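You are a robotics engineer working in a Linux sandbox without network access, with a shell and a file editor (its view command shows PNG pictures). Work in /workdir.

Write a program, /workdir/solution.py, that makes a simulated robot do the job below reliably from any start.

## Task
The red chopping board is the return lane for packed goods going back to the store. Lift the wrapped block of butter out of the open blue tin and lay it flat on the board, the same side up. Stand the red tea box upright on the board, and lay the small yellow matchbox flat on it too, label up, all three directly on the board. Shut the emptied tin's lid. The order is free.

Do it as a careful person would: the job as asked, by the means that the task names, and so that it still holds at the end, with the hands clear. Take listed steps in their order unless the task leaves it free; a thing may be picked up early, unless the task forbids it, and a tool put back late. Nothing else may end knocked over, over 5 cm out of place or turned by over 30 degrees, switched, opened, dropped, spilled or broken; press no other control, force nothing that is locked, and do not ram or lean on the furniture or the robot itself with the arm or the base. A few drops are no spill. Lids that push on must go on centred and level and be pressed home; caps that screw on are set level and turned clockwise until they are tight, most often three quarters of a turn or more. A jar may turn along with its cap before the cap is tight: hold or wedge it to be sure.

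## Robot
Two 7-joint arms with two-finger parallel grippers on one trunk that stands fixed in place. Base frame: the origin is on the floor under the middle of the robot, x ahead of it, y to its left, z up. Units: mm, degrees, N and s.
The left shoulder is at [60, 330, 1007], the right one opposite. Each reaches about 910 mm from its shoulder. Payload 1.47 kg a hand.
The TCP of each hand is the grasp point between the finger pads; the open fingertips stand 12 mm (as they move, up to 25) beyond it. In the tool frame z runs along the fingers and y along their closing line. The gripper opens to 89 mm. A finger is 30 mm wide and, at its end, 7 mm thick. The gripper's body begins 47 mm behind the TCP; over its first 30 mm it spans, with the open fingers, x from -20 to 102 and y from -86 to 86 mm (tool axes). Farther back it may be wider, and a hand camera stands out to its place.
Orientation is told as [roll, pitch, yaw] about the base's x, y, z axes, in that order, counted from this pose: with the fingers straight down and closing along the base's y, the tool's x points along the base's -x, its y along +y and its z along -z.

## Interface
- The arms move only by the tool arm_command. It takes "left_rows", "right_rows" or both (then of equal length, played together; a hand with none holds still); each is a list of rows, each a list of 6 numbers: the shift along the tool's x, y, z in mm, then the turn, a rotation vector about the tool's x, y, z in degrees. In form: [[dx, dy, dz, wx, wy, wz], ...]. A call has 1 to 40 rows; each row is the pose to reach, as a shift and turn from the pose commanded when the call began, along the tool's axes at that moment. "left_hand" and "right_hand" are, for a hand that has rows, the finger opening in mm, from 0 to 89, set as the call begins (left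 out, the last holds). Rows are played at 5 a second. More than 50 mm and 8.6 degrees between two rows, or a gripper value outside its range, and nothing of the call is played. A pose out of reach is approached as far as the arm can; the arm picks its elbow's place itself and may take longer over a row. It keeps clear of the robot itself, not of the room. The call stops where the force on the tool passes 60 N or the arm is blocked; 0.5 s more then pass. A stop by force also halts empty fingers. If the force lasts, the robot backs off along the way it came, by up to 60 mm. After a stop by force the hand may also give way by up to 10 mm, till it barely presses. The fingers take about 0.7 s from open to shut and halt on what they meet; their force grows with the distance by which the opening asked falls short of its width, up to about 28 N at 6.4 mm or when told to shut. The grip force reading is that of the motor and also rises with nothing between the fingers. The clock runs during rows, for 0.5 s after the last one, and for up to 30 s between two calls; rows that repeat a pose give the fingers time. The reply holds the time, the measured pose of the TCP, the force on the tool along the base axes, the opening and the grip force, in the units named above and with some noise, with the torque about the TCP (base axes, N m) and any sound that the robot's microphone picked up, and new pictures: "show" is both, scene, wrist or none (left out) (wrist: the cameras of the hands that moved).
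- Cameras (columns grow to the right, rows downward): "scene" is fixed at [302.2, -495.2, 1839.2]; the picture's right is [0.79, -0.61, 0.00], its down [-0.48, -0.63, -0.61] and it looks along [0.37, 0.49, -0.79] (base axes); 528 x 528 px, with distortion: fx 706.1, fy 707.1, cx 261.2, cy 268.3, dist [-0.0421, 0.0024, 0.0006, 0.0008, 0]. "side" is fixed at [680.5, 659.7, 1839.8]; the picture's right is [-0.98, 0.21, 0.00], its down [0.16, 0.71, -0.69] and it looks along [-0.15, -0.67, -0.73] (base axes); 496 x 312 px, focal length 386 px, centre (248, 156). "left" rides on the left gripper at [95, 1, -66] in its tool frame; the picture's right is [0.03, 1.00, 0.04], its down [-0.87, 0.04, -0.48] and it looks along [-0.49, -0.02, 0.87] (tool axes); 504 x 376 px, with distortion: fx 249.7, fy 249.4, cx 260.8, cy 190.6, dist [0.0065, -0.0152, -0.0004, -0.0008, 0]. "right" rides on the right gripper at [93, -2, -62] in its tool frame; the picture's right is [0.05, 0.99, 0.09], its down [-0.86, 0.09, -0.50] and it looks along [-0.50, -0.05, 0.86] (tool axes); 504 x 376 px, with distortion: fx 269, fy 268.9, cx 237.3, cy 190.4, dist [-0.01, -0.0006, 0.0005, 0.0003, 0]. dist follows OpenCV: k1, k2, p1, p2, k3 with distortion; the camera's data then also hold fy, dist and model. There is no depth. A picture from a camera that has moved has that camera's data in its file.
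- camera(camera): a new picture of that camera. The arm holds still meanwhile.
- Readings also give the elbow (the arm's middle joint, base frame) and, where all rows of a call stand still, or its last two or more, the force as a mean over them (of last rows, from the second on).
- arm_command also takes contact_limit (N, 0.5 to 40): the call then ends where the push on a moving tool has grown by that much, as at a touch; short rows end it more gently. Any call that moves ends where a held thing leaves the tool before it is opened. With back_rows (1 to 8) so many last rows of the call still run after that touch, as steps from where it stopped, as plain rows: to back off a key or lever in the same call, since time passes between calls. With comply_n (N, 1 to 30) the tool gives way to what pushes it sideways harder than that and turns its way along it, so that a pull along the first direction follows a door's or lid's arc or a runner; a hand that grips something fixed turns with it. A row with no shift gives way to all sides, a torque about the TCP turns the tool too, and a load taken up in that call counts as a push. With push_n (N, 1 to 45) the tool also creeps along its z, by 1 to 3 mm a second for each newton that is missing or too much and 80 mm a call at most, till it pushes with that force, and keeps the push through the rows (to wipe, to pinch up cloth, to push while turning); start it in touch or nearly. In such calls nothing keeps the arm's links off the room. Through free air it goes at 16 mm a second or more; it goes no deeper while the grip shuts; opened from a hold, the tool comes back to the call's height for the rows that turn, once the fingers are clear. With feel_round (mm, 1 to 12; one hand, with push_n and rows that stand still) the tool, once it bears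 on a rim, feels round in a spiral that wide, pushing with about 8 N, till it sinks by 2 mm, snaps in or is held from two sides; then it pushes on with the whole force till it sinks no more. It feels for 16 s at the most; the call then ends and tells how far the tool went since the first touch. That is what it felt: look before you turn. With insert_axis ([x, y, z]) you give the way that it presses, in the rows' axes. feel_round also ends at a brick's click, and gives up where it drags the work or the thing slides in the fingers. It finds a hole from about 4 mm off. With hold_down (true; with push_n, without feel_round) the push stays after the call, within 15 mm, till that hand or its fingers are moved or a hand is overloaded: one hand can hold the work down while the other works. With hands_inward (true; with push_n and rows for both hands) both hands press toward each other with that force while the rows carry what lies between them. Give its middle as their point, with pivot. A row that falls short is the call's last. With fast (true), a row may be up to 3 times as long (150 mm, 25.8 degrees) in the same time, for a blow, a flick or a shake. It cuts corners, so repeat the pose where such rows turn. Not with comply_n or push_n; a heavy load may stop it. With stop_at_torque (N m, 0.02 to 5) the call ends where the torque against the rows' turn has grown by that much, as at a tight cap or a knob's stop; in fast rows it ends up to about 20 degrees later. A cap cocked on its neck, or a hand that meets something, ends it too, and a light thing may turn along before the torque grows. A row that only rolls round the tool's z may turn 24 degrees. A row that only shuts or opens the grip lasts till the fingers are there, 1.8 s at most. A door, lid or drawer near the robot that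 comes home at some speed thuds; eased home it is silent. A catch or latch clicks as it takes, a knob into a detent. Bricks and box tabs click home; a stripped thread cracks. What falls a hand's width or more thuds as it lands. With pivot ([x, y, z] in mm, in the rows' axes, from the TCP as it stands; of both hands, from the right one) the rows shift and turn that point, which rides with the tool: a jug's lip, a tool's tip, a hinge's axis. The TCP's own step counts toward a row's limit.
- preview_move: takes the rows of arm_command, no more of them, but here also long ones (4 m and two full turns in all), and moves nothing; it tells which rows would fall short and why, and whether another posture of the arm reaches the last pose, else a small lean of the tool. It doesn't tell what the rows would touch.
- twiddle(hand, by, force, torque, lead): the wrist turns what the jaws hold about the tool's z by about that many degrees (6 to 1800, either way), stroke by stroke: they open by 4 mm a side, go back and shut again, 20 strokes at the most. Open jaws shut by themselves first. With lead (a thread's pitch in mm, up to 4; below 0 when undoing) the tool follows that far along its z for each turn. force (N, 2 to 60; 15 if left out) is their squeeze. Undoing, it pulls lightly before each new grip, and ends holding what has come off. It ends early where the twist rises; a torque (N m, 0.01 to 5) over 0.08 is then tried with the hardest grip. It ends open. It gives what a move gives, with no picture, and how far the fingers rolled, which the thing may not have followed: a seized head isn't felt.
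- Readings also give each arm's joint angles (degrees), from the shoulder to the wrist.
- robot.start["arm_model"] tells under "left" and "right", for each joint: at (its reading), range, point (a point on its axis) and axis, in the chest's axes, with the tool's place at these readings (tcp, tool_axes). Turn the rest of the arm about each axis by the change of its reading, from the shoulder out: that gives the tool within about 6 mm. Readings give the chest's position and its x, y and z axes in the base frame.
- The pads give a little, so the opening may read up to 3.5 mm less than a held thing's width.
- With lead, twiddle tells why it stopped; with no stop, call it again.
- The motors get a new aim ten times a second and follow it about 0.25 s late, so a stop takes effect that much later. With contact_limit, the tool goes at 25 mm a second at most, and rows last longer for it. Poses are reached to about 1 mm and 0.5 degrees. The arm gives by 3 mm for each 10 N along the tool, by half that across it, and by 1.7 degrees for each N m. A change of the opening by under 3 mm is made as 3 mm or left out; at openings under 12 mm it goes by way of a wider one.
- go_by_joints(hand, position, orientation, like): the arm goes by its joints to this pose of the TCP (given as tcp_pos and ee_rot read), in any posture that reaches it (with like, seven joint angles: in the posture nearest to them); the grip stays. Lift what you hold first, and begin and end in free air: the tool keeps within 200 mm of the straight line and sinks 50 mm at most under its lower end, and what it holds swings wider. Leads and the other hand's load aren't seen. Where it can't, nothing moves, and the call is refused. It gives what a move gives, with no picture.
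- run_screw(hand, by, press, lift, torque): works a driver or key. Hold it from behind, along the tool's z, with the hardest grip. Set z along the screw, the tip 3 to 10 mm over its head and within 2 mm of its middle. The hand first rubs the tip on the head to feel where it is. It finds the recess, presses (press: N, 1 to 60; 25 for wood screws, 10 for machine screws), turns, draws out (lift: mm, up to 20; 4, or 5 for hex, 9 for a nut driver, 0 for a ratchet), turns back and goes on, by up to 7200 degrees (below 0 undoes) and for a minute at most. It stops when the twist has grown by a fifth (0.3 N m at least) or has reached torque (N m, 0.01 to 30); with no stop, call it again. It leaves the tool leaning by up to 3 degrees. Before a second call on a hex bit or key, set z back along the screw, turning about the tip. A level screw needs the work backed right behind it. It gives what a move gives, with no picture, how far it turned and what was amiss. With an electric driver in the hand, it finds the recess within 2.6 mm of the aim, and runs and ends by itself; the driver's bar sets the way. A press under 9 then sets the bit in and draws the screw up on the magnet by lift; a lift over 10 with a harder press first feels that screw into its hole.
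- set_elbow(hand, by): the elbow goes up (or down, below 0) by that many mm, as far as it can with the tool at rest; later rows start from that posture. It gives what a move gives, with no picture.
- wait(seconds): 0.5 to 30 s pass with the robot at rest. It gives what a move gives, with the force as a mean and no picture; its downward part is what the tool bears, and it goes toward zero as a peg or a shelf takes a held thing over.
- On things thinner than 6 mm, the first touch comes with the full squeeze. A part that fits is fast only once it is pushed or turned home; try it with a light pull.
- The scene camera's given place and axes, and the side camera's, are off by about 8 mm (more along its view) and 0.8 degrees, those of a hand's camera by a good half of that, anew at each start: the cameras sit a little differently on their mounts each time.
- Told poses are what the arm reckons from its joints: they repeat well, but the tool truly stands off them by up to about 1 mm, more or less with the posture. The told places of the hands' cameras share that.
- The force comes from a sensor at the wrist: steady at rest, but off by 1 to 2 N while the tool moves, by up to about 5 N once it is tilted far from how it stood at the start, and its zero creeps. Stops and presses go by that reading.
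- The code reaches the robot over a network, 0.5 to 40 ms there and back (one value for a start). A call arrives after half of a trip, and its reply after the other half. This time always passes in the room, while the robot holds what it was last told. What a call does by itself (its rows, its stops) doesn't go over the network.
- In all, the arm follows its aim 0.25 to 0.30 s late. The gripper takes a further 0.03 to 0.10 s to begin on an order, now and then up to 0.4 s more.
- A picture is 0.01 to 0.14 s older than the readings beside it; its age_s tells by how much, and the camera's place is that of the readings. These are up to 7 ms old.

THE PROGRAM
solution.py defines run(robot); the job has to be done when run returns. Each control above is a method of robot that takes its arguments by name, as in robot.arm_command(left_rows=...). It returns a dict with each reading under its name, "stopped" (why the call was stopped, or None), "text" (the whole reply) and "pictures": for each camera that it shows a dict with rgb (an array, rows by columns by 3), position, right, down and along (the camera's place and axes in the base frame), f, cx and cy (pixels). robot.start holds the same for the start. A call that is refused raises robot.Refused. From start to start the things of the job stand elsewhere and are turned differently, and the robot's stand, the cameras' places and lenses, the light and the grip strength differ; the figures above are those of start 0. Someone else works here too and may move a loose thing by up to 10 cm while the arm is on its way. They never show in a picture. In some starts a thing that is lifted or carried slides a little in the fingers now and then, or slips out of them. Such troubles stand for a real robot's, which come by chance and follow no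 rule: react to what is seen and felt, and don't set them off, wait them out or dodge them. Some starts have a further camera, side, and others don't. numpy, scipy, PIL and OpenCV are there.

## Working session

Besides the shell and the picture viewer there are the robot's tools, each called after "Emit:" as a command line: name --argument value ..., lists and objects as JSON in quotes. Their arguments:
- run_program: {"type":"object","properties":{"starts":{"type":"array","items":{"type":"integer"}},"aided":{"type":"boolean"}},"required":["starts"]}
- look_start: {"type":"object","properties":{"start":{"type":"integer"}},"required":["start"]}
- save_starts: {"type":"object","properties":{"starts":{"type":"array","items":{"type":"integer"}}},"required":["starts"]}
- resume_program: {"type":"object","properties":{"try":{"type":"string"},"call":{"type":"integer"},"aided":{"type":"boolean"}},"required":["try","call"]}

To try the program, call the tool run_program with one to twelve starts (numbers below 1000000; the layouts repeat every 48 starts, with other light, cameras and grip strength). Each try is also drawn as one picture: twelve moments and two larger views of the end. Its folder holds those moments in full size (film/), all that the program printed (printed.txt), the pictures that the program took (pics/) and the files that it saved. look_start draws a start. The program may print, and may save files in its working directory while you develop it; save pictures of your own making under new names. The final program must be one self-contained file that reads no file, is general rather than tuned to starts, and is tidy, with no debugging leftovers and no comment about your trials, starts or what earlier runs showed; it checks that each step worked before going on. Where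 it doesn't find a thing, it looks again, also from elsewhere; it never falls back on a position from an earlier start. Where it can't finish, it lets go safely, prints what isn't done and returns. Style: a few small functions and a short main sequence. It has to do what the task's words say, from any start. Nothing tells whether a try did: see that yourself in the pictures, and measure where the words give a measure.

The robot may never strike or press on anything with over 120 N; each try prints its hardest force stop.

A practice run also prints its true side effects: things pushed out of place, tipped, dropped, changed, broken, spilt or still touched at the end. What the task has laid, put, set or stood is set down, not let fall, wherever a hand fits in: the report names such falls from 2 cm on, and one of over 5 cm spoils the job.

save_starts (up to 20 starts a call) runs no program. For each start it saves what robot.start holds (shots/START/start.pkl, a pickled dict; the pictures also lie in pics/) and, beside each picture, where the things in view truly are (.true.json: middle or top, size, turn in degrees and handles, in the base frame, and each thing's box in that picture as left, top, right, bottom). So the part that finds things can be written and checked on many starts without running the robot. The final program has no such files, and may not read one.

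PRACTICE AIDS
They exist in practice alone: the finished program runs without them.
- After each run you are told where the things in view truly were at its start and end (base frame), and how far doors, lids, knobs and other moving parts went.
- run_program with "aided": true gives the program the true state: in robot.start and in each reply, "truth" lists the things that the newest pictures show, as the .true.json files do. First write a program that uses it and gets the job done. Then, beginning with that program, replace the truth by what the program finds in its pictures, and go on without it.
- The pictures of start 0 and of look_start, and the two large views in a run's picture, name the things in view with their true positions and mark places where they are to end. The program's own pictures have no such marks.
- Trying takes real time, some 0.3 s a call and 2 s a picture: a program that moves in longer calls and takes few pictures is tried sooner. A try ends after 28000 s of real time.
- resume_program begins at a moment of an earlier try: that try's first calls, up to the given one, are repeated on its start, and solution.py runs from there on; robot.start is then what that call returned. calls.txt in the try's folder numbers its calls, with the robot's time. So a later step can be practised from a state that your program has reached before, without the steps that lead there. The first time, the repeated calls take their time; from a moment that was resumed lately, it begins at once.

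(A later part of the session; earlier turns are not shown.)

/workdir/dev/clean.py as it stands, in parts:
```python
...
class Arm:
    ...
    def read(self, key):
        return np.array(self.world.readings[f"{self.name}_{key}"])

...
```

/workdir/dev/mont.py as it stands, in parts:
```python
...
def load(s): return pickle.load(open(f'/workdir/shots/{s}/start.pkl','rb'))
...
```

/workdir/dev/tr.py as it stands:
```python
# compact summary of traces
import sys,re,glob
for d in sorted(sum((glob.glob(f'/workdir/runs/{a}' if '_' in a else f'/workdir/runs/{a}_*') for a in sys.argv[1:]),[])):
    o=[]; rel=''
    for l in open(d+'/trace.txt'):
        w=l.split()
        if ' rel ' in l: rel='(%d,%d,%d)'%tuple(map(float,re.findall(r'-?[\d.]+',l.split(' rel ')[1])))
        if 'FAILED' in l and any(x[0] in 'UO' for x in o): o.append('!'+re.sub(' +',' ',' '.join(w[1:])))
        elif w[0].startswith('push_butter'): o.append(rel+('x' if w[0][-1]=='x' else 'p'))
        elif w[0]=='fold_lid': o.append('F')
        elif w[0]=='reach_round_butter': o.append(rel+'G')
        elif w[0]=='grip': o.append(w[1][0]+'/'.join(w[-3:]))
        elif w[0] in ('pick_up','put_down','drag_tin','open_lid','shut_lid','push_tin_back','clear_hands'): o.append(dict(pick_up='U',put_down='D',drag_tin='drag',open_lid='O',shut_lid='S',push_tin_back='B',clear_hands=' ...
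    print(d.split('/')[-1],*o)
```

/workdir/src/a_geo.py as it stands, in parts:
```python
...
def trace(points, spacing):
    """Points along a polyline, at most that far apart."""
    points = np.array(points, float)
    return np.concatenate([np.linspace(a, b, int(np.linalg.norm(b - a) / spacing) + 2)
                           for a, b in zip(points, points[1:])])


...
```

Emit:
run_program --starts '[66,80,83,96,97,98,99,100,101,102,103,104]' --aided true

```text
start 66: the program ran to its end; ended at 465 s after 204 calls; force stops 0; side effects: none; picture: runs/087_start66/film.png
truly, at the start (base frame, mm): butter middle [735.0, -210.0, 914.0], turned 86.0 degrees; chopping board middle [783.0, 133.0, 898.0], turned -174.0 degrees; tea box middle [565.0, -123.0, 952.0], turned -39.0 degrees; matchbox middle [499.0, 327.0, 900.0], turned 119.0 degrees; pantry tin lid middle [786.0, -237.0, 1059.0], turned to 79.9 degrees (shut 0.0, open 105.0)
truly, at the end (base frame, mm): butter middle [770.0, 26.0, 922.0], turned -9.0 degrees; chopping board middle [783.0, 133.0, 898.0], turned -174.0 degrees; tea box middle [746.0, 250.0, 964.0], turned 6.0 degrees; matchbox middle [747.0, 114.0, 912.0], turned -9.0 degrees; pantry tin lid middle [730.0, -220.0, 997.0], turned to -0.0 degrees (shut 0.0, open 105.0); mate cup middle [581.0, 416.0, 940.0], turned -146.0 degrees
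truly, parts that move: pantry tin lid turns from 0 (shut) to 105 (open) degrees: 79.9 at the start, -0 to 105 on the way, -0 at the end; matchbox tray slides from 0 (shut) to 38 (open) mm: 0 at the start, 0 to 0 on the way, 0 at the end; gas cooker oven knob turns from 0 (shut) to 210 (open) degrees: 0 at the start, 0 to 0 on the way, 0 at the end; gas cooker small ring knob turns from 0 (shut) to 160 (open) degrees: 0 at the start, 0 to 0 on the way, 0 at the end
Done.
t=465 calls 204

start 80: the program ran to its end; ended at 418 s after 192 calls; force stops 0; side effects: none; picture: runs/087_start80/film.png
truly, at the start (base frame, mm): butter middle [684.0, -106.0, 915.0], turned 133.0 degrees; chopping board middle [722.0, 245.0, 899.0], turned -177.0 degrees; tea box middle [532.0, -50.0, 953.0], turned 101.0 degrees; matchbox middle [399.0, 516.0, 901.0], turned -49.0 degrees; pantry tin lid middle [746.0, -85.0, 1061.0], turned to 85.0 degrees (shut 0.0, open 105.0)
truly, at the end (base frame, mm): butter middle [691.0, 135.0, 923.0], turned 3.0 degrees; chopping board middle [723.0, 245.0, 899.0], turned -177.0 degrees; tea box middle [694.0, 365.0, 965.0], turned -176.0 degrees; matchbox middle [685.0, 231.0, 913.0], turned 3.0 degrees; pantry tin lid middle [683.0, -89.0, 998.0], turned to -0.0 degrees (shut 0.0, open 105.0); mate cup middle [512.0, 519.0, 941.0], turned 174.0 degrees; coffee cup middle [765.0, 397.0, 1388.0], turned -143.0 degrees; matchbox tray middle [685.0, 231.0, 911.0], slid to 0.0 (shut 0.0, open 38.0)
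truly, parts that move: pantry tin lid turns from 0 (shut) to 105 (open) degrees: 85 at the start, -0 to 101.7 on the way, -0 at the end; matchbox tray slides from 0 (shut) to 38 (open) mm: 0 at the start, 0 to 0 on the way, 0 at the end; gas cooker oven knob turns from 0 (shut) to 210 (open) degrees: -0 at the start, -0 to -0 on the way, -0 at the end; gas cooker small ring knob turns from 0 (shut) to 160 (open) degrees: -0 at the start, -0 to -0 on the way, -0 at the end; gas cooker third ring knob turns from 0 (shut) to 160 (open) degrees: -0 at the start, -0 to -0 on the way, -0 at the end
bring_to_board: stopped in row 10 (right hand): the held thing left the tool; the commanded pose is now the measured one
Done.
t=418 calls 192

start 83: the program ran to its end; ended at 469 s after 204 calls; force stops 0; side effects: none; picture: runs/087_start83/film.png
truly, at the start (base frame, mm): butter middle [737.0, -137.0, 925.0], turned -102.0 degrees; chopping board middle [761.0, 165.0, 909.0], turned -167.0 degrees; tea box middle [500.0, 221.0, 963.0], turned 108.0 degrees; matchbox middle [505.0, 380.0, 911.0], turned -29.0 degrees; pantry tin lid middle [829.0, -131.0, 1070.0], turned to 97.7 degrees (shut 0.0, open 105.0)
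truly, at the end (base frame, mm): butter middle [790.0, 66.0, 933.0], turned 28.0 degrees; chopping board middle [761.0, 165.0, 909.0], turned -167.0 degrees; tea box middle [705.0, 277.0, 975.0], turned 13.0 degrees; matchbox middle [723.0, 143.0, 923.0], turned -107.0 degrees; pantry tin lid middle [752.0, -141.0, 1007.0], turned to -0.0 degrees (shut 0.0, open 105.0); mate cup middle [556.0, 462.0, 950.0], turned 127.0 degrees; coffee cup middle [814.0, 332.0, 1398.0], turned -145.0 degrees
truly, parts that move: pantry tin lid turns from 0 (shut) to 105 (open) degrees: 97.7 at the start, -0 to 105 on the way, -0 at the end; matchbox tray slides from 0 (shut) to 38 (open) mm: 0 at the start, 0 to 0 on the way, 0 at the end; gas cooker oven knob turns from 0 (shut) to 210 (open) degrees: 0 at the start, 0 to 0 on the way, 0 at the end; gas cooker small ring knob turns from 0 (shut) to 160 (open) degrees: 0 at the start, 0 to 0 on the way, 0 at the end
Done.
t=469 calls 204

start 96: the program ran to its end; ended at 1015 s after 496 calls; force stops 0; side effects: none; picture: runs/087_start96/film.png
truly, at the start (base frame, mm): butter middle [696.0, -201.0, 924.0], turned 56.0 degrees; chopping board middle [757.0, 155.0, 908.0], turned 172.0 degrees; tea box middle [519.0, -134.0, 962.0], turned 106.0 degrees; matchbox middle [497.0, 220.0, 910.0], turned -96.0 degrees; pantry tin lid middle [763.0, -198.0, 1069.0], turned to 88.6 degrees (shut 0.0, open 105.0); matchbox tray middle [497.0, 220.0, 907.0], slid to 0.0 (shut 0.0, open 38.0)
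truly, at the end (base frame, mm): 
truly, parts that move: pantry tin lid turns from 0 (shut) to 105 (open) degrees: 88.6 at the start, -0 to 101.8 on the way, -0 at the end; matchbox tray slides from 0 (shut) to 38 (open) mm: 0 at the start, 0 to 0 on the way, 0 at the end
bring_to_board: stopped in row 2 (left hand): the held thing left the tool; the commanded pose is now the measured one
bring_to_board: the butter did not come along
push_tin_back: the tin did not go back to its place
push_tin_back: the tin did not go back to its place
push_tin_back: the tin did not go back to its place
push_tin_back: the tin did not go back to its place
push_tin_back: the tin did not go back to its place
push_tin_back: the tin did not go back to its place
Done.
t=1015 calls 496

start 97: the program ran to its end; ended at 461 s after 201 calls; force stops 0; side effects: none; picture: runs/087_start97/film.png
truly, at the start (base frame, mm): butter middle [641.0, 362.0, 920.0], turned -125.0 degrees; chopping board middle [440.0, 660.0, 904.0], turned -143.0 degrees; tea box middle [483.0, 286.0, 958.0], turned -167.0 degrees; matchbox middle [234.0, 808.0, 906.0], turned -82.0 degrees; pantry tin lid middle [678.0, 441.0, 1063.0], turned to 103.7 degrees (shut 0.0, open 105.0)
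truly, at the end (base frame, mm): 
truly, parts that move: pantry tin lid turns from 0 (shut) to 105 (open) degrees: 103.7 at the start, -0 to 103.9 on the way, -0 at the end; matchbox tray slides from 0 (shut) to 38 (open) mm: 0 at the start, 0 to 0 on the way, 0 at the end; gas cooker oven knob turns from 0 (shut) to 210 (open) degrees: 0 at the start, 0 to 0 on the way, 0 at the end
Done.
t=461 calls 201

start 98: the program ran to its end; ended at 597 s after 256 calls; force stops 0; side effects: none; picture: runs/087_start98/film.png
truly, at the start (base frame, mm): butter middle [641.0, 400.0, 918.0], turned 122.0 degrees; chopping board middle [448.0, 672.0, 902.0], turned -133.0 degrees; tea box middle [456.0, 413.0, 956.0], turned -55.0 degrees; matchbox middle [206.0, 827.0, 904.0], turned -36.0 degrees; pantry tin lid middle [706.0, 441.0, 1064.0], turned to 87.3 degrees (shut 0.0, open 105.0)
truly, at the end (base frame, mm): 
truly, parts that move: pantry tin lid turns from 0 (shut) to 105 (open) degrees: 87.3 at the start, -0 to 101.8 on the way, -0 at the end; matchbox tray slides from 0 (shut) to 38 (open) mm: 0 at the start, 0 to 0 on the way, 0 at the end; gas cooker oven knob turns from 0 (shut) to 210 (open) degrees: -0 at the start, -0 to -0 on the way, -0 at the end
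bring_to_board: the tea box is not to be seen
Done.
t=596 calls 256

start 99: the program ran to its end; ended at 409 s after 186 calls; force stops 0; side effects: none; picture: runs/087_start99/film.png
truly, at the start (base frame, mm): butter middle [682.0, -317.0, 917.0], turned -117.0 degrees; chopping board middle [768.0, -11.0, 901.0], turned -178.0 degrees; tea box middle [539.0, -27.0, 955.0], turned 95.0 degrees; matchbox middle [587.0, 218.0, 903.0], turned 4.0 degrees; pantry tin lid middle [743.0, -305.0, 1062.0], turned to 79.6 degrees (shut 0.0, open 105.0)
truly, at the end (base frame, mm): 
truly, parts that move: pantry tin lid turns from 0 (shut) to 105 (open) degrees: 79.6 at the start, -0 to 101.4 on the way, -0 at the end; matchbox tray slides from 0 (shut) to 38 (open) mm: 0 at the start, 0 to 0 on the way, 0 at the end; gas cooker oven knob turns from 0 (shut) to 210 (open) degrees: 0 at the start, 0 to 0 on the way, 0 at the end
Done.
t=409 calls 186

start 100: the program ran to its end; ended at 361 s after 164 calls; force stops 0; side effects: none; picture: runs/087_start100/film.png
truly, at the start (base frame, mm): butter middle [760.0, -139.0, 927.0], turned 44.0 degrees; chopping board middle [777.0, 186.0, 911.0], turned -175.0 degrees; tea box middle [595.0, -167.0, 965.0], turned 76.0 degrees; matchbox middle [519.0, 172.0, 913.0], turned 54.0 degrees; pantry tin lid middle [821.0, -131.0, 1072.0], turned to 88.6 degrees (shut 0.0, open 105.0)
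truly, at the end (base frame, mm): butter middle [758.0, 76.0, 935.0], turned 170.0 degrees; chopping board middle [777.0, 186.0, 911.0], turned -175.0 degrees; tea box middle [739.0, 301.0, 977.0], turned -175.0 degrees; matchbox middle [735.0, 164.0, 925.0], turned -10.0 degrees; pantry tin lid middle [749.0, -132.0, 1009.0], turned to -0.0 degrees (shut 0.0, open 105.0); mate cup middle [537.0, 468.0, 952.0], turned 129.0 degrees; coffee cup middle [829.0, 332.0, 1400.0], turned -146.0 degrees
truly, parts that move: pantry tin lid turns from 0 (shut) to 105 (open) degrees: 88.6 at the start, -0 to 101.9 on the way, -0 at the end; matchbox tray slides from 0 (shut) to 38 (open) mm: 0 at the start, 0 to 0 on the way, 0 at the end
Done.
t=361 calls 164

start 101: the program ran to its end; ended at 427 s after 193 calls; force stops 0; side effects: none; picture: runs/087_start101/film.png
truly, at the start (base frame, mm): butter middle [664.0, -237.0, 914.0], turned 175.0 degrees; chopping board middle [730.0, 104.0, 898.0], turned 176.0 degrees; tea box middle [495.0, -176.0, 952.0], turned -80.0 degrees; matchbox middle [528.0, 365.0, 900.0], turned -7.0 degrees; pantry tin lid middle [712.0, -222.0, 1058.0], turned to 78.1 degrees (shut 0.0, open 105.0)
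truly, at the end (base frame, mm): 
truly, parts that move: pantry tin lid turns from 0 (shut) to 105 (open) degrees: 78.1 at the start, -0 to 101.8 on the way, -0 at the end; matchbox tray slides from 0 (shut) to 38 (open) mm: 0 at the start, 0 to 0 on the way, 0 at the end
Done.
t=427 calls 193

start 102: the simulator could not run this start; take another

start 103: the program ran to its end; ended at 359 s after 165 calls; force stops 0; side effects: none; picture: runs/087_start103/film.png
truly, at the start (base frame, mm): butter middle [367.0, -594.0, 919.0], turned 156.0 degrees; chopping board middle [628.0, -473.0, 903.0], turned 134.0 degrees; tea box middle [353.0, -400.0, 957.0], turned 12.0 degrees; matchbox middle [421.0, -299.0, 905.0], turned -26.0 degrees; pantry tin lid middle [415.0, -664.0, 1063.0], turned to 101.3 degrees (shut 0.0, open 105.0)
truly, at the end (base frame, mm): 
truly, parts that move: pantry tin lid turns from 0 (shut) to 105 (open) degrees: 101.3 at the start, -0 to 102 on the way, -0 at the end; matchbox tray slides from 0 (shut) to 38 (open) mm: 0 at the start, 0 to 0 on the way, 0 at the end
Done.
t=359 calls 165

start 104: the program ran to its end; ended at 405 s after 182 calls; force stops 0; side effects: none; picture: runs/087_start104/film.png
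truly, at the start (base frame, mm): butter middle [686.0, -170.0, 922.0], turned 180.0 degrees; chopping board middle [769.0, 143.0, 906.0], turned 179.0 degrees; tea box middle [511.0, 36.0, 960.0], turned -139.0 degrees; matchbox middle [568.0, 223.0, 908.0], turned -102.0 degrees; pantry tin lid middle [752.0, -161.0, 1067.0], turned to 81.3 degrees (shut 0.0, open 105.0); matchbox tray middle [568.0, 223.0, 905.0], slid to 0.0 (shut 0.0, open 38.0)
truly, at the end (base frame, mm): 
truly, parts that move: pantry tin lid turns from 0 (shut) to 105 (open) degrees: 81.3 at the start, -0 to 105 on the way, -0 at the end; matchbox tray slides from 0 (shut) to 38 (open) mm: 0 at the start, 0 to 0 on the way, 0 at the end
Done.
t=405 calls 182
```

```bash
cd /workdir && python dev/tr.py 087; grep -n -A40 'shut_lid' runs/087_start96/trace.txt | head -70; grep -n -B8 -A12 FAILED runs/087_start98/trace.txt | head -60
```

```text
087_start100 t67/68.6/8.2 U D m35/37.8/18.4 U D drag O (4,-6,44)G b49/52.3/15.3 D b49/52.3/14.0 U D F S B CLEAR149 CLEAR164
087_start101 t67/69.3/4.7 U D m52/54.8/17.8 U D drag O (4,-12,-7)p (5,14,-20)p (-2,0,-28)G b49/52.1/9.5 D b49/52.1/10.0 U D F S B CLEAR178 CLEAR193
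087_start103 t67/69.2/5.6 U D m35/38.0/18.6 U D drag O (-4,6,27)G b49/52.4/9.5 D b49/52.4/10.4 U D F S B CLEAR148 CLEAR165
087_start104 m35/38.1/18.4 U D t67/69.3/5.3 U D drag O (-8,-3,-4)p (-5,-25,-20)p (3,-1,-29)G b49/52.5/8.7 D b49/51.9/8.5 U D F S B CLEAR166 CLEAR182
087_start66 t67/68.6/4.8 U D m35/37.8/19.5 U D drag O (0,11,-76)p (8,13,-68)p (-9,0,-58)x (-9,0,-57)p (6,14,-45)G b49/52.6/10.1 D b49/52.6/9.6 U D F S B CLEAR189 CLEAR204
087_start80 t67/69.6/6.6 U D m35/38.0/18.4 U D drag O (-1,-15,-51)p (6,-10,-45)G b47/49.6/7.9 CLEAR113 b47/49.6/7.4 U D F S B CLEAR178 CLEAR192
087_start83 t67/69.2/5.3 U D m52/54.7/18.5 U D drag O (-18,11,72)p (1,-2,74)p (-14,3,62)p (-15,-6,63)p (3,-17,41)G b49/52.8/9.0 D b49/52.8/9.9 U D F S B CLEAR189 CLEAR204
087_start96 t67/68.8/4.6 U D m35/38.1/19.0 U D drag O (0,-9,62)p (-10,-2,60)p (4,-18,41)G b49/53.3/11.0 D b49/53.3/11.4 CLEAR142 b49/52.9/12.5 CLEAR174 b49/53.3/11.3 U D F S CLEAR277 CLEAR315 CLEAR353 CLEAR392 CLEAR430 CLEAR468 CLEAR482 CLEAR496
087_start97 m52/54.8/17.4 U D t67/68.7/7.4 U D drag O (-3,-16,1)p (2,13,0)p (5,-5,14)p (0,11,26)p (4,2,37)G b49/51.9/9.5 D b49/51.6/10.6 U D F S B CLEAR187 CLEAR201
087_start98 m35/38.0/18.8 U D !tea box FAILED 0.37 CLEAR47 !butter FAILED 0.58 t67/68.8/5.4 U D drag O (-13,2,90)p (-15,-15,-86)p (-7,-11,86)p (-20,-7,75)p (-10,-9,68)p (5,-15,53)p (1,-13,49)p (-6,-3,43)G b49/51.6/8.1 D b47/50.8/11.4 U D F S B CLEAR243 CLEAR256
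087_start99 m35/37.8/18.1 U D t67/69.4/6.3 U D drag O (-6,-2,56)p (4,-11,44)G b47/49.9/8.7 D b47/49.9/8.5 U D F S B CLEAR169 CLEAR186
92:shut_lid t=546 call 253
93-   see tin #54 s1.00 moved 0 err [ 0.4 -1.4 -0.5] 0.1 lid 0/-0
94-   see tin #55 s0.81 moved 33 err [ 0.4 -1.3 -0.5] 0.1 lid 0/-0
95-   see tin #56 s0.99 moved 0 err [ 0.7 -1.4 -0.5] 0.1 lid 0/-0
96-   see tin #57 s0.82 moved 33 err [ 0.4 -1.  -0.5] 0.2 lid 0/-0
97-   see tin #58 s1.00 moved 0 err [ 0.4 -1.2 -0.5] 0.1 lid 0/-0
98-clear_hands t=589 call 277
99-   see tin #63 s0.81 moved 39 err [ 5.  -2.9 -0.5] -0.2 lid 0/-0
100-   see board #64 s1.08 moved 5 err [ 0.7 -3.5 -0.5] 0.0
101-   see tea box #65 s1.17 moved 0 err [-2.4 -1.  -0.5] -0.4
102-   see matchbox #66 s1.23 moved 1 err [ 0.3 -0.1 -0.5] -0.1
103-   see tin #66 s1.02 moved 1 err [ 5.5 -3.1 -0.5] -0.1 lid 0/-0
104-   see board #66 s1.09 moved 1 err [ 1.  -4.2 -0.5] -0.1
105-   see tea box #66 s1.17 moved 0 err [-2.4 -1.  -0.5] -0.3
106-   see matchbox #66 s1.23 moved 0 err [ 0.4 -0.3 -0.5] 0.1
107-   cup [509.9 493.3 949. ] 0.00
108-   see butter #66 s1.23 moved 0 err [-0.8 -0.  -0.5] 0.2
109-   see tin #67 s0.99 moved 6 err [ 0.5 -1.2 -0.5] 0.1 lid 0/-0
110-   see tin #68 s0.82 moved 34 err [ 0.5 -1.2 -0.5] 0.1 lid 0/-0
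111-   see tin #69 s1.01 moved 0 err [ 0.7 -1.1 -0.5] -0.0 lid 0/-0
112-   see tin #70 s0.83 moved 33 err [ 0.3 -1.2 -0.5] 0.1 lid 0/-0
113-   see tin #71 s1.01 moved 0 err [ 0.5 -1.1 -0.5] 0.1 lid 0/-0
114-clear_hands t=661 call 315
115-   see tin #76 s0.81 moved 37 err [ 4.  -2.1 -0.5] 0.2 lid 0/-0
116-   see board #77 s1.03 moved 4 err [ 1.3 -1.4 -0.5] 0.2
117-   see tea box #78 s1.18 moved 1 err [-2.6 -0.4 -0.5] -0.5
118-   see matchbox #79 s1.23 moved 1 err [ 0.5  0.1 -0.5] -0.1
119-   see tin #79 s1.02 moved 1 err [ 5.  -2.1 -0.5] 0.0 lid 0/-0
120-   see board #79 s1.08 moved 5 err [-1.1  0.6 -0.5] -0.3
121-   see tea box #79 s1.18 moved 0 err [-2.8 -0.5 -0.5] -0.5
122-   see matchbox #79 s1.23 moved 0 err [ 0.8  0.2 -0.5] -0.1
123-   cup [509.8 492.4 949. ] 0.00
124-   see butter #79 s1.23 moved 1 err [-1.3  0.5 -0.5] 0.5
125-   see tin #80 s0.96 moved 5 err [ 0.3 -1.1 -0.5] 0.0 lid 0/-0
126-   see tin #81 s0.82 moved 33 err [ 0.3 -1.1 -0.5] 0.1 lid 0/-0
127-   see tin #82 s0.98 moved 0 err [ 0.5 -1.  -0.5] 0.1 lid 0/-0
128-   see tin #83 s0.83 moved 33 err [ 0.1 -1.2 -0.5] 0.2 lid 0/-0
129-   see tin #84 s1.01 moved 0 err [ 0.5 -1.3 -0.5] 0.2 lid 0/-0
130-clear_hands t=732 call 353
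131-   see tin #89 s0.82 moved 38 err [ 4.7 -2.6 -0.5] 0.5 lid 0/-0
132-   see board #90 s1.03 moved 4 err [ 1.3  0.  -0.5] 0.1
2-   see board #9 s0.74 moved 0 err [ 1.3 -6.3  4. ] 0.5
3-   see tea box #10 s0.83 moved 0 err [ 0.  -7.6  4. ] 2.1
4-   see matchbox #11 s0.93 moved 0 err [ 1.3 -4.   4. ] -0.5
5-   see tin #11 s1.17 moved 1 err [-1.5 -3.9  4. ] 0.3 lid 83/87
6-   see board #11 s1.04 moved 0 err [ 1.2 -6.4  4. ] 0.5
7-   see tea box #11 s1.13 moved 0 err [ 0.1 -7.5  4. ] 2.1
8-   see matchbox #11 s1.23 moved 0 err [ 1.3 -4.   4. ] -0.5
9-   cup [ 41.6 726.9 947.5] 0.00
10:   see butter FAILED 0.54
11-   see tin #11 s1.17 moved 6 err [ 1.6 -1.7 -0.5] 0.4 lid 84/87
12-   see board #11 s1.10 moved 6 err [ 1.4 -4.7 -0.5] 0.6
13-   see tea box #11 s1.14 moved 5 err [ 1.1 -5.4 -0.5] 2.4
14-   see matchbox #11 s1.23 moved 5 err [ 1.5 -2.8 -0.5] -0.4
15-   cup [ 41.4 727.5 943. ] 0.00
16:   see butter FAILED 0.54
17-touch_board t=67 call 22
18-   see matchbox #12 s1.24 moved 3 err [ 0.4  0.  -0.5] -0.3
19-   see matchbox #13 s1.22 moved 1 err [ 0.2 -0.4 -0.5] -0.2
20-   grip matchbox 35 38.0 18.8
21-pick_up matchbox t=97 call 33
22-   see matchbox #14 s1.23 moved 2 err [-0.8 -0.1 -0.5] -0.2
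23-put_down left matchbox t=109 call 40
24-   see tea box #15 s1.15 moved 10 err [-1.1  1.9 -0.5] 0.6
25:   see tea box FAILED 0.37
26-clear_hands t=125 call 47
27-   see tin #21 s1.18 moved 2 err [ 3.  -1.1 -0.5] 0.2 lid 62/87
28-   see board #22 s1.16 moved 3 err [ 1.6 -2.6 -0.5] 0.6
29-   see tea box #23 s0.95 moved 103 err [ 1.9 -3.8 -0.5] 0.1
30-   see matchbox #24 s1.21 moved 2 err [ 1.7 -0.3 -0.5] -0.1
31-   see tin #24 s1.18 moved 0 err [ 3.1 -1.4 -0.5] 0.3 lid 65/87
32-   see board #24 s1.16 moved 0 err [ 1.5 -2.3 -0.5] 0.6
33-   see tea box #24 s1.23 moved 0 err [ 2.  -3.8 -0.5] 0.1
34-   see matchbox #24 s1.22 moved 0 err [ 2.  -0.3 -0.5] -0.1
35-   cup [ 47.1 723.4 943. ] 0.00
36:   see butter FAILED 0.58
37-   see tea box #25 s1.19 moved 4 err [ 1.9 -0.7 -0.5] -0.4
38-   see tea box #26 s0.74 moved 3 err [-0.7 -1.4 -0.5] -0.9
39-   grip tea box 67 68.8 5.4
40-pick_up tea box t=185 call 74
41-   see tea box #27 s0.94 moved 1 err [-1.1 -0.9 -0.5] -0.2
42-put_down left tea box t=197 call 80
43-   see tin #28 s1.16 moved 5 err [-0.8  0.2 -0.5] 0.1 lid 90/87
44-   see butter #28 s0.92 moved 95 err [ 0.2 -0.4 -0.5] 0.1 rel [-12.2   0.2] 89
45-drag_tin left t=217 call 89
46-   see tin #29 s1.17 moved 1 err [-0.3  0.5 -0.5] -0.0 lid 90/87
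47-   see butter #29 s1.22 moved 2 err [ 1.  -1.  -0.5] 0.2 rel [-13.   2.] 89
48-open_lid left t=235 call 98
```

View /workdir/runs/087_start96/film.png

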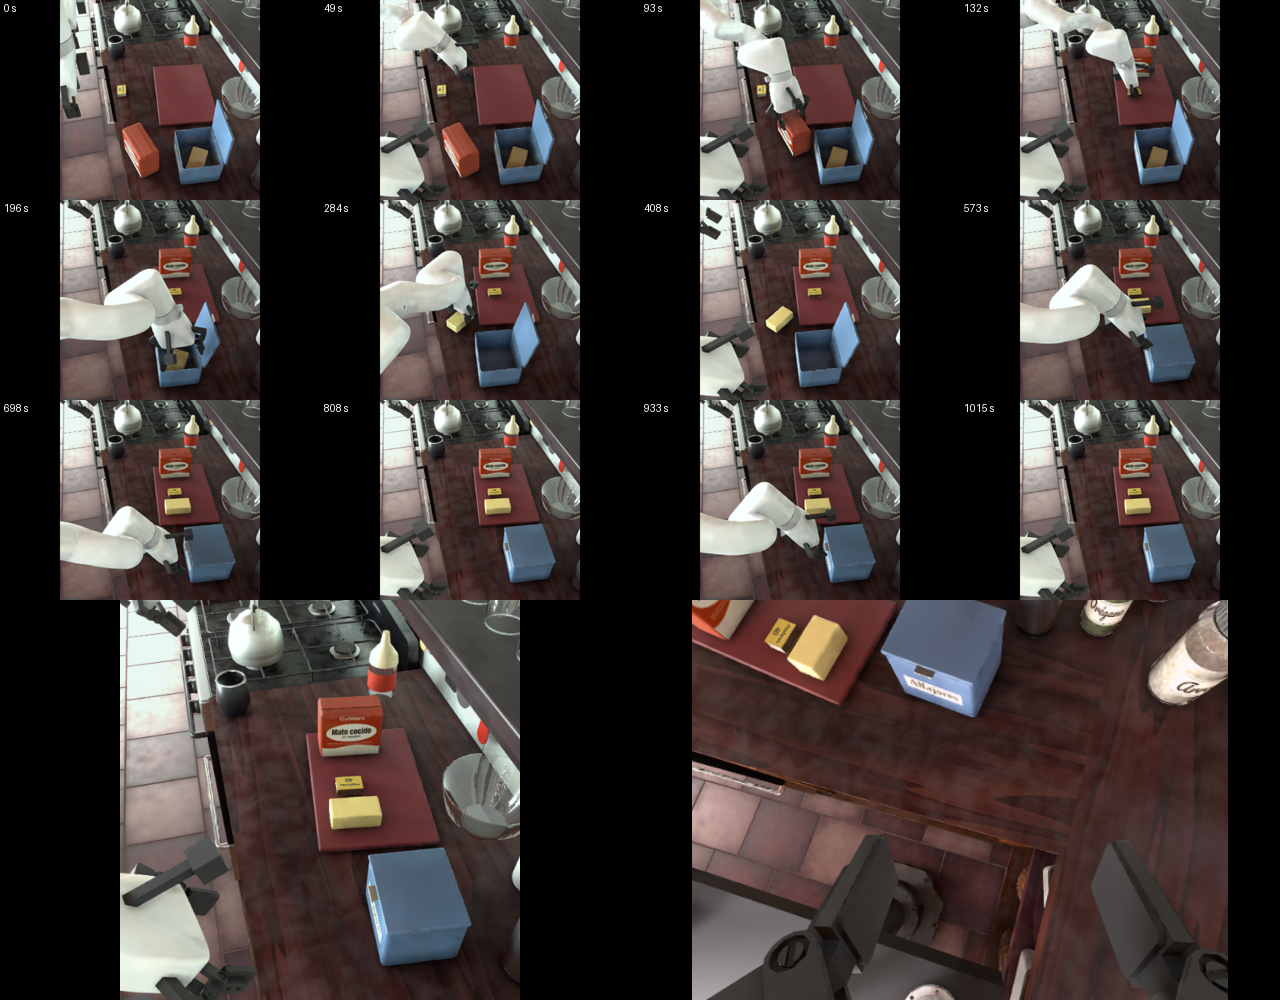

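```bash
cd /workdir && sed -n 28,92p runs/087_start96/trace.txt | grep -v -e 'see board' -e 'see tea' -e 'see match' -e cup; cat dev/aid.py dev/mv.py
```

```text
   grip matchbox 35 38.1 19.0
pick_up matchbox t=127 call 56
put_down left matchbox t=139 call 63
   see tin #20 s1.15 moved 7 err [ 0.  -1.  -0.5] 0.1 lid 90/89
   see butter #20 s0.95 moved 68 err [ 0.4 -1.1 -0.5] -0.1 rel [  0.1 -10.4] 62
drag_tin right t=162 call 73
   see tin #21 s1.18 moved 2 err [ 0.1 -0.4 -0.5] 0.3 lid 90/89
   see butter #21 s1.24 moved 1 err [ 0.2 -1.1 -0.5] -0.4 rel [-0.3 -9.6] 62
open_lid right t=180 call 82
   see tin #22 s1.18 moved 0 err [ 0.3 -0.3 -0.5] 0.3 lid 104/102
   see butter #22 s1.24 moved 0 err [ 0.3 -1.  -0.5] -0.4 rel [-0.3 -9.7] 62
push_butter right t=209 call 93
   see tin #23 s1.17 moved 0 err [-0.1 -1.4 -0.5] 0.3 lid 105/102
   see butter #23 s1.16 moved 15 err [ 0.6 -1.4 -0.5] 0.5 rel [-10.6  -2.1] 60
push_butter right t=240 call 104
   see tin #24 s1.18 moved 0 err [ 0.2 -0.6 -0.5] 0.3 lid 104/102
   see butter #24 s1.02 moved 41 err [ 0.5 -0.5 -0.5] 0.9 rel [  4.9 -18.3] 41
reach_round_butter right t=264 call 113
   grip butter 49 53.3 11.0
lift_butter t=273 call 118
   see butter #25 s1.25 moved 1 err [ 0.9  0.3 -0.5] -0.3
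put_down right butter t=287 call 125
   see butter #26 s1.25 moved 1 err [ 0.3  0.8 -0.5] -0.2
   see butter #27 s0.99 moved 1 err [ 0.9  1.4 -0.5] -0.1
   grip butter 49 53.3 11.4
clear_hands t=322 call 142
   see tin #32 s1.18 moved 4 err [ 4.1 -3.1 -0.5] 0.3 lid 91/102
   see tin #35 s1.19 moved 1 err [ 4.7 -3.3 -0.5] 0.1 lid 88/102
   see butter #35 s1.26 moved 3 err [ 1.3 -2.9 -0.5] -0.9
   see butter #36 s1.24 moved 4 err [-0.3  0.1 -0.5] -0.3
   see butter #37 s0.93 moved 2 err [ 1.   0.9 -0.5] -0.2
   grip butter 49 52.9 12.5
clear_hands t=387 call 174
   see tin #42 s1.18 moved 1 err [ 4.8 -3.5 -0.5] 0.3 lid 86/102
   see tin #45 s1.18 moved 1 err [ 4.9 -3.5 -0.5] 0.7 lid 86/102
   see butter #45 s1.25 moved 2 err [ 0.2  0.7 -0.5] -0.5
   see butter #46 s1.25 moved 1 err [ 0.4  0.1 -0.5] -0.1
   see butter #47 s1.01 moved 1 err [ 0.1 -0.5 -0.5] 0.4
   grip butter 49 53.3 11.3
pick_up butter t=440 call 201
   see butter #48 s1.21 moved 1 err [-0.6  0.1 -0.5] 0.3
put_down left butter t=455 call 209
   see tin #49 s1.16 moved 6 err [ 0.3 -1.3 -0.5] 0.2 lid 104/102
fold_lid right t=491 call 225
   see tin #50 s0.57 moved 39 err [ 7.2 -1.2 -0.5] 0.2 lid 40/42
   see tin #51 s0.76 moved 1 err [ 6.8 -1.7 -0.5] 0.3 lid 41/42
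   see tin #52 s0.77 moved 1 err [ 6.7 -2.1 -0.5] -0.0 lid 41/42
   heard click
   see tin #53 s1.00 moved 5 err [ 0.4 -1.2 -0.5] 0.1 lid 0/-0
shut_lid t=546 call 253

# ======== practice aid: truth instead of vision, logging
import pickle
np.set_printoptions(precision=1,suppress=True,linewidth=200)
class Spy:
    def __init__(s,robot): s.r=robot; s.start=robot.start; s.Refused=robot.Refused; s.K={}; s.log=[]; s.moves=[]; s.n=0; s.last=robot.start; s.note(robot.start,'start')
    def note(s,r,n):
        for t in r.get('truth',[]) or []: s.K[t['name']]=t
        for c,p in (r.get('pictures') or {}).items(): s.log.append((n,c,dict(p,rgb=cv2.imencode('.jpg',np.array(p['rgb']),[1,98,cv2.IMWRITE_JPEG_SAMPLING_FACTOR,cv2.IMWRITE_JPEG_SAMPLING_FACTOR_444])[1]),r.get('truth'),dict(s.K),{k:v for k,v in s.last.items() if k.startswith(('left_','right_'))}))
        if r.get('heard'): say('   heard',r['heard'])
    def __getattr__(s,n):
        def f(**kw):
            r=getattr(s.r,n)(**kw); s.n+=1; s.note(r,n)
            if 'left_tcp_pos' in r: s.last=r; s.moves.append((s.n,{k:v for k,v in r.items() if k not in('pictures','text','truth')}))
            return r
        return f
    def fresh(s):
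        for c in ('scene','side','right','left'):
            tr=s.r.camera(camera=c).get('truth',[]) or []
            for t in tr: s.K[t['name']]=t
            if {'butter','pantry tin lid'}<={t['name'] for t in tr}: return
        print('stale')
    def box(s,name):
        if name in('tin','lid'):
            L=s.K['pantry tin lid']; yaw=float(bearing(np.array(L['axis']))-90); tin=Box(np.array(L['pivot'])-65*direction(yaw)-52*UP,yaw,SIZES['tin'],name="tin")
            return tin if name=='tin' else lid_box(tin,L['now'])
        t=s.K.get({'board':'chopping board','cup':'mate cup'}.get(name,name))
        if t is None: return None
        return Box(np.array(t['centre'],float),wrap(t['yaw'],180),SIZES[name])
    def rel(s,tag=''):
        tin,b=s.box('tin'),s.box('butter')
        print(tag,'butter',tin.local(b.centre)[:2],'%.0f'%wrap(b.yaw-tin.yaw,180),'tin',tin.centre[:2],'%.0f'%tin.yaw,'lid %.0f'%s.box('lid').pitch)
import pickle,numpy as np,sys
np.set_printoptions(precision=1,suppress=True,linewidth=220)
d,h,a,b=sys.argv[1:5]
for k,r in pickle.load(open(f'/workdir/runs/{d}/moves.pkl','rb')):
    if int(a)<=k<=int(b): print(k,'%.1f'%r['time_s'],*[np.array(r[f'{h}_{x}']) for x in('tcp_pos','ee_rot','ft_force','grip_width','gripper_force')],(r.get('stopped') or '')[28:70],r.get('heard') or '')
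```

```bash
cd /workdir && python dev/mv.py 087_start96 right 209 232; echo; python dev/mv.py 087_start96 left 130 141;echo; python dev/mv.py 087_start96 left 162 173; echo; python dev/mv.py 087_start96 left 194 206; cat > dev/tinpos.py <<'E'
import pickle,numpy as np,sys,glob
np.set_printoptions(precision=0,suppress=True,linewidth=220)
for d in sorted(sum((glob.glob(f'/workdir/runs/{a}' if '_' in a else f'/workdir/runs/{a}_*') for a in sys.argv[1:]),[])):
    try: log=pickle.load(open(d+'/log.pkl','rb'))
    except Exception: continue
    last=None; o=[]; home=None
    for i,(n,c,p,tr,K,r) in enumerate(log):
        L=K.get('pantry tin lid')
        if not L: continue
        ax=np.array(L['axis']); yaw=np.arctan2(ax[1],ax[0])-np.pi/2; cen=complex(*L['pivot'][:2])-65*np.exp(1j*yaw)
        if home is None: home=(cen,yaw)
        rel=(cen-home[0])*np.exp(-1j*home[1]); v=np.array([rel.real,rel.imag,(np.degrees(yaw-home[1])+180)%360-180,L['now']])
        if last is None or abs(v-last).max()>2: o.append('#%d(%.0f,%.0f,%.0f|%.0f)'%(i,*v)); last=v
    print(d.split('/')[-1],*o)
E
python dev/tinpos.py 087 074
```

```text
210 458.2 [ 430.  -350.  1239.5] [   0.2   44.7 -165.1] [0.  2.1 0.8] 88.4 0.1  
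211 462.6 [ 580.4 -182.1 1091.2] [  0.3  34.1 174.1] [-0.4  0.9  0.8] 88.4 0.0  
213 468.3 [ 689.4 -227.4 1173. ] [-25.    0.   83.1] [0.  0.2 0.5] 88.4 0.0  
214 470.1 [ 689.4 -227.5 1172.9] [-25.    0.   83.1] [-0.1  0.4  0.6] 74.4 0.1  
215 473.2 [ 714.9 -231.2 1118.2] [-25.    0.   83.1] [-0.1  0.5  0.6] 74.4 0.1  
216 475.2 [ 715.  -230.1 1118.2] [-25.    0.   83.6] [-0.1  0.6  0.6] 40.3 0.1  
217 476.7 [ 691.8 -228.3 1120.7] [-36.1  -0.2  83.2] [0.1 0.7 1.5] 40.7 0.1  
218 478.3 [ 669.6 -225.3 1120.7] [-47.9   0.1  83.1] [-0.3  1.3  3.6] 40.7 1.0  
219 480.4 [ 646.3 -221.5 1111. ] [-59.2   0.   83.5] [-1.2  1.9  2. ] 41.1 0.0  
220 481.3 [ 647.1 -223.8 1115.9] [-46.    0.   83.3] [-0.7  1.1  1.1] 41.1 0.2  
221 482.3 [ 647.8 -221.8 1118. ] [-32.8   0.1  83.3] [0.  1.  0.4] 41.1 0.2  
222 483.3 [ 648.5 -223.5 1120.4] [-20.2  -0.2  83.3] [0.  0.3 0.4] 41.1 0.0  
223 485.2 [ 648.8 -223.6 1122.8] [-20.7  -0.2  83.3] [-0.2  0.1  2.9] 10.7 27.5  
224 488.8 [ 687.5 -225.8 1104.5] [-35.1  -0.1  83.7] [-1.   0.9  3.9] 10.4 27.4  
225 490.7 [ 687.6 -225.9 1102.9] [-34.6  -0.1  83.7] [-0.5  0.7  0.5] 60.3 0.0  
226 492.1 [ 647.7 -221.3 1150.6] [-34.9   0.   83.6] [-0.3  0.9  0.7] 60.3 0.1  
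227 494.9 [ 676.3 -224.9 1109.2] [-34.9   0.   83.6] [-0.3  0.9  0.5] 60.3 0.0  
228 499.4 [ 604.  -217.1 1014.6] [-34.9   0.   84.1] [-0.5  1.1  1. ] 60.3 0.0  
229 502.6 [ 604.8 -217.   955.2] [-34.9   0.   84.1] [-0.2  0.8  1. ] 60.3 0.0  
230 503.3 [ 604.8 -217.   954.9] [-34.9   0.   84.1] [-0.2  0.7  1. ] 60.3 0.1  
231 504.1 [ 603.4 -218.   954.1] [-34.9   0.   84.1] [-0.2  0.9  1.1] 60.3 0.1  
232 506.4 [ 602.8 -216.4 1074.7] [-35.2   0.1  84.1] [-0.6  0.8  0.7] 60.3 0.0  

130 299.9 [ 526.4   19.1 1019. ] [   0.1   15.1 -143.1] [ 0.1  0.2 -0.9] 88.8 0.1  
131 301.6 [ 526.2   19.  1018.4] [  -0.1   14.9 -143.2] [ 0.1  0.2 -1. ] 77.0 0.1  
132 305.6 [543.3  32.4 941.2] [  -0.1   14.9 -143.2] [ 0.1  0.3 -0.7] 77.0 0.1  
134 307.9 [543.2  32.4 941.5] [  -0.1   14.9 -143.2] [ 0.1  0.3 -0.7] 60.7 0.0  
135 309.6 [543.3  32.1 941.7] [  -0.1   15.  -143.2] [-0.9  0.7  2.3] 53.3 11.2  
136 310.9 [543.2  32.1 941.7] [  -0.1   15.  -143.2] [-0.2  0.7  2. ] 53.3 11.2  
137 312.1 [543.2  32.1 941.7] [  -0.1   15.  -143.2] [-0.1  0.4  2.2] 53.3 11.4  
138 313.5 [542.8  32.4 969.3] [  -0.1   15.  -143.2] [ 0.   0.1 -1. ] 48.5 0.0 : the held thing left the tool; the comman 
139 315.3 [542.8  32.4 969.2] [  -0.1   15.  -143.2] [ 0.2  0.2 -0.6] 63.6 0.0  
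140 317.2 [ 542.7   32.2 1066.7] [  -0.1   15.  -143.3] [ 0.   0.1 -1. ] 63.6 0.1  
141 320.6 [ 429.7  350.2 1240.1] [  0.3  45.  165.4] [ 2.4 -0.3 -1.3] 63.6 0.0  

162 364.4 [ 524.9   22.2 1018.3] [   0.3   15.1 -141.9] [ 0.5  0.1 -1. ] 88.4 0.0  
163 366.1 [ 524.7   20.9 1018.4] [   0.3   15.1 -142. ] [ 0.4  0.2 -0.9] 76.2 0.0  
164 370.1 [540.9  33.9 940.5] [   0.    14.9 -142.3] [ 0.4  0.6 -0.5] 76.2 0.0  
166 372.4 [541.4  33.5 940.4] [   0.    14.9 -142.3] [ 0.2  0.2 -0.8] 60.3 0.1  
167 374.2 [540.4  33.8 940.7] [   0.    15.  -142.3] [ 0.3  0.2 -1. ] 52.9 12.2  
168 375.4 [540.4  33.8 940.7] [   0.    15.  -142.2] [ 0.1  0.6 -0.2] 52.9 12.3  
169 376.6 [540.4  33.8 940.7] [   0.    15.  -142.2] [ 0.2  0.4 -0.8] 52.9 12.5  
170 377.6 [540.9  33.6 968.6] [  -0.1   14.8 -142.3] [ 0.4  0.3 -2.8] 54.4 0.9  
171 379.4 [540.9  33.7 968.5] [  -0.1   14.9 -142.3] [ 0.3  0.3 -1. ] 69.6 0.0  
172 381.3 [ 541.    33.5 1066.2] [  -0.1   14.8 -142.4] [ 0.2  0.6 -1.4] 69.6 0.1  
173 385.1 [ 429.9  350.4 1240.6] [ -0.2  44.9 165. ] [ 2.3 -0.2 -1.1] 69.6 0.1  

194 428.5 [ 562.6   49.  1018.7] [ 0.2 14.8 37.9] [-0.7  0.1 -0.4] 77.0 0.0  
195 432.5 [545.7  37.  941. ] [-0.1 15.2 37.8] [-0.5  0.  -0.5] 77.0 0.0  
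197 434.8 [545.7  37.2 940.5] [-0.1 15.2 37.8] [-0.7  0.1 -0.2] 60.7 0.0  
198 436.6 [545.7  37.2 940.9] [-0.1 15.2 37.8] [-0.4  0.  -0.3] 52.9 11.7  
199 437.8 [545.7  37.2 940.9] [-0.1 15.2 37.8] [-0.4 -0.1 -0.5] 52.9 11.6  
200 439.0 [545.6  37.2 940.9] [-0.1 15.2 37.8] [-0.5  0.1 -0.5] 53.3 11.3  
201 440.0 [545.1  37.1 968.9] [-0.1 15.2 37.8] [-0.5  0.2 -1.6] 52.9 11.1  
202 445.3 [697.8  58.1 969.5] [ -0.6  15.2 171.6] [ 0.8  0.3 -2.2] 52.9 11.3  
203 446.6 [698.5  58.5 970.2] [ -0.1  15.1 171.7] [ 1.  -0.1 -2.2] 52.9 10.7  
204 448.3 [698.7  57.6 952.9] [ -0.1  15.3 171.8] [ 1.   0.6 -1.4] 53.3 11.6 : the force on the tool changed by as much 
205 449.4 [698.4  57.5 952.9] [ -0.1  15.4 172.3] [ 0.8  0.4 -0.9] 53.3 10.6 : the force on the tool changed by as much 
206 451.1 [698.4  57.5 952.9] [ -0.1  15.4 172.3] [ 0.9  0.4 -1. ] 77.0 0.1  
074_start50 #0(0,0,0|87) #19(-76,2,-1|87) #20(-76,2,-1|102) #25(-76,7,-1|102) #36(-3,-1,0|-0)
074_start53 #0(0,0,0|78) #19(-82,2,-1|78) #20(-82,2,-1|101) #27(-79,3,-2|101) #53(-5,2,-1|-0)
074_start56 #0(0,0,0|81) #19(-72,-0,1|81) #20(-72,-0,1|102) #31(-2,1,1|-0)
074_start59 #0(0,0,0|87) #19(-81,1,0|87) #20(-81,1,0|101) #22(-75,1,-1|101) #24(-77,2,-2|101) #26(-72,-7,-2|101) #28(-66,-11,-4|101) #29(-81,2,0|101) #30(-74,-7,-1|102) #31(-70,-11,-2|102) #33(-67,-12,-3|102) #35(-82,2,1|102) #36(-81,4,0|102) #38(-77,6,0|102) #39(-75,8,-1|102) #40(-87,22,-1|104) #41(-85,24,-1|104) #42(-87,27,-1|104) #57(-82,1,0|105) #58(1,3,1|-0)
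074_start64 #0(0,0,0|82) #19(-82,1,0|82) #20(-82,1,0|102) #26(-4,1,-1|-0)
074_start66 #0(0,0,0|80) #77(-77,1,-1|80) #78(-77,1,-1|102) #87(-74,1,-1|102) #88(-73,4,-1|102) #93(-73,7,0|102) #95(-70,8,-1|102) #156(-0,2,-1|103)
074_start67 #0(0,0,0|104) #19(-71,0,-0|104) #23(-72,4,-1|104) #28(-69,8,0|105) #30(-67,8,0|105) #46(-2,-1,-1|-0)
074_start73 #0(0,0,0|104) #19(-73,-4,-1|104) #36(-17,-1,1|-0)
074_start74 #0(0,0,0|102) #19(-80,-1,-1|103) #24(-76,2,-2|103) #25(-80,-2,-2|104) #32(16,-0,1|-0)
074_start76 #0(0,0,0|85) #19(-75,1,-1|85) #20(-75,1,-1|101) #26(-75,0,-1|104) #27(-71,2,-1|105) #34(-4,1,-1|-0)
074_start78 #0(0,0,0|96) #19(-90,1,-1|96) #20(-90,1,-1|101) #21(-89,-4,0|102) #22(-89,-4,0|104) #31(-21,-2,1|-0)
074_start79 #0(0,0,0|80) #19(-72,0,0|80) #20(-72,0,0|101) #23(-71,-0,0|105) #28(-69,-3,0|105) #30(-68,-6,0|105) #36(-64,-6,0|105) #37(-62,-5,0|105) #39(-58,-7,-0|105) #44(-4,1,-0|-0)
087_start100 #0(0,0,0|89) #19(-117,-1,0|88) #20(-117,-1,0|102) #21(-121,8,-2|102) #26(-6,-0,-1|-0)
087_start101 #0(0,0,0|78) #21(-79,0,0|78) #22(-79,0,0|102) #30(0,3,0|-0)
087_start103 #0(0,0,0|101) #19(-72,0,-0|101) #26(-4,-0,-0|-0)
087_start104 #0(0,0,0|81) #19(-71,1,-1|81) #20(-71,1,-1|102) #21(-72,-0,-1|105) #28(-1,-1,1|-0)
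087_start66 #0(0,0,0|80) #19(-77,1,-1|80) #20(-77,1,-1|102) #22(-74,2,-1|105) #30(-2,0,-1|-0)
087_start80 #0(0,0,0|85) #19(-75,0,0|85) #20(-75,0,0|102) #34(-1,1,0|-0)
087_start83 #0(0,0,0|98) #19(-112,1,-1|98) #20(-112,1,-1|101) #22(-112,1,-1|105) #23(-114,1,-1|105) #24(-113,-1,-1|105) #30(-1,1,-1|-0)
087_start96 #0(0,0,0|89) #21(-67,-2,-1|89) #22(-67,-2,-1|102) #50(31,-1,0|42) #53(33,2,0|-0)
087_start97 #0(0,0,0|104) #19(-70,-2,0|104) #30(-7,-6,0|-0)
087_start98 #0(0,0,0|87) #29(-79,-0,0|87) #30(-79,-0,0|102) #43(-2,-1,0|-0)
087_start99 #0(0,0,0|80) #19(-75,-0,0|80) #20(-75,-0,0|101) #27(4,-1,-1|-0)
```

```bash
cd /workdir && cat > dev/fold.py <<'E'
import pickle,numpy as np,sys,glob,re
np.set_printoptions(precision=1,suppress=True,linewidth=220)
for d in sorted(sum((glob.glob(f'/workdir/runs/{a}' if '_' in a else f'/workdir/runs/{a}_*') for a in sys.argv[1:]),[])):
    try: mv=dict(pickle.load(open(d+'/moves.pkl','rb'))); log=pickle.load(open(d+'/log.pkl','rb'))
    except Exception: continue
    txt=open(d+'/trace.txt').read()
    for m in re.finditer(r'see tin #(\d+).*\nfold_lid (\w+) t=\d+ call (\d+)',txt):
        i,h,n=int(m[1]),m[2],int(m[3])
        def pos(i):
            L=log[i][4]['pantry tin lid']; ax=np.array(L['axis']); yaw=np.arctan2(ax[1],ax[0])-np.pi/2; return complex(*L['pivot'][:2])-65*np.exp(1j*yaw),yaw,L['now']
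        h0=pos(0); e=pos(min(i+1,len(log)-1)); rel=(e[0]-h0[0])*np.exp(-1j*h0[1])
        print(d.split('/')[-1],'lid %.0f'%pos(i)[2],'w',mv[n-2][h+'_grip_width'],mv[n-1][h+'_grip_width'],'fz',np.array([mv[k][h+'_ft_force'][2]-mv[n-10][h+'_ft_force'][2] for k in range(n-8,n+1) if k in mv]),'end %.0f %.0f lid %.0f'%(rel.real,rel.imag,e[2]))
E
python dev/fold.py '05?' '06?' 074 087 2>&1 | tail -70
```

```text
Traceback (most recent call last):
  File "/workdir/dev/fold.py", line 12, in <module>
    print(d.split('/')[-1],'lid %.0f'%pos(i)[2],'w',mv[n-2][h+'_grip_width'],mv[n-1][h+'_grip_width'],'fz',np.array([mv[k][h+'_ft_force'][2]-mv[n-10][h+'_ft_force'][2] for k in range(n-8,n+1) if k in mv]),'end %.0f %.0f lid %.0f'%(rel.real,rel.imag,e[2]))
                                                                             ~~^^^^^
KeyError: 42
```

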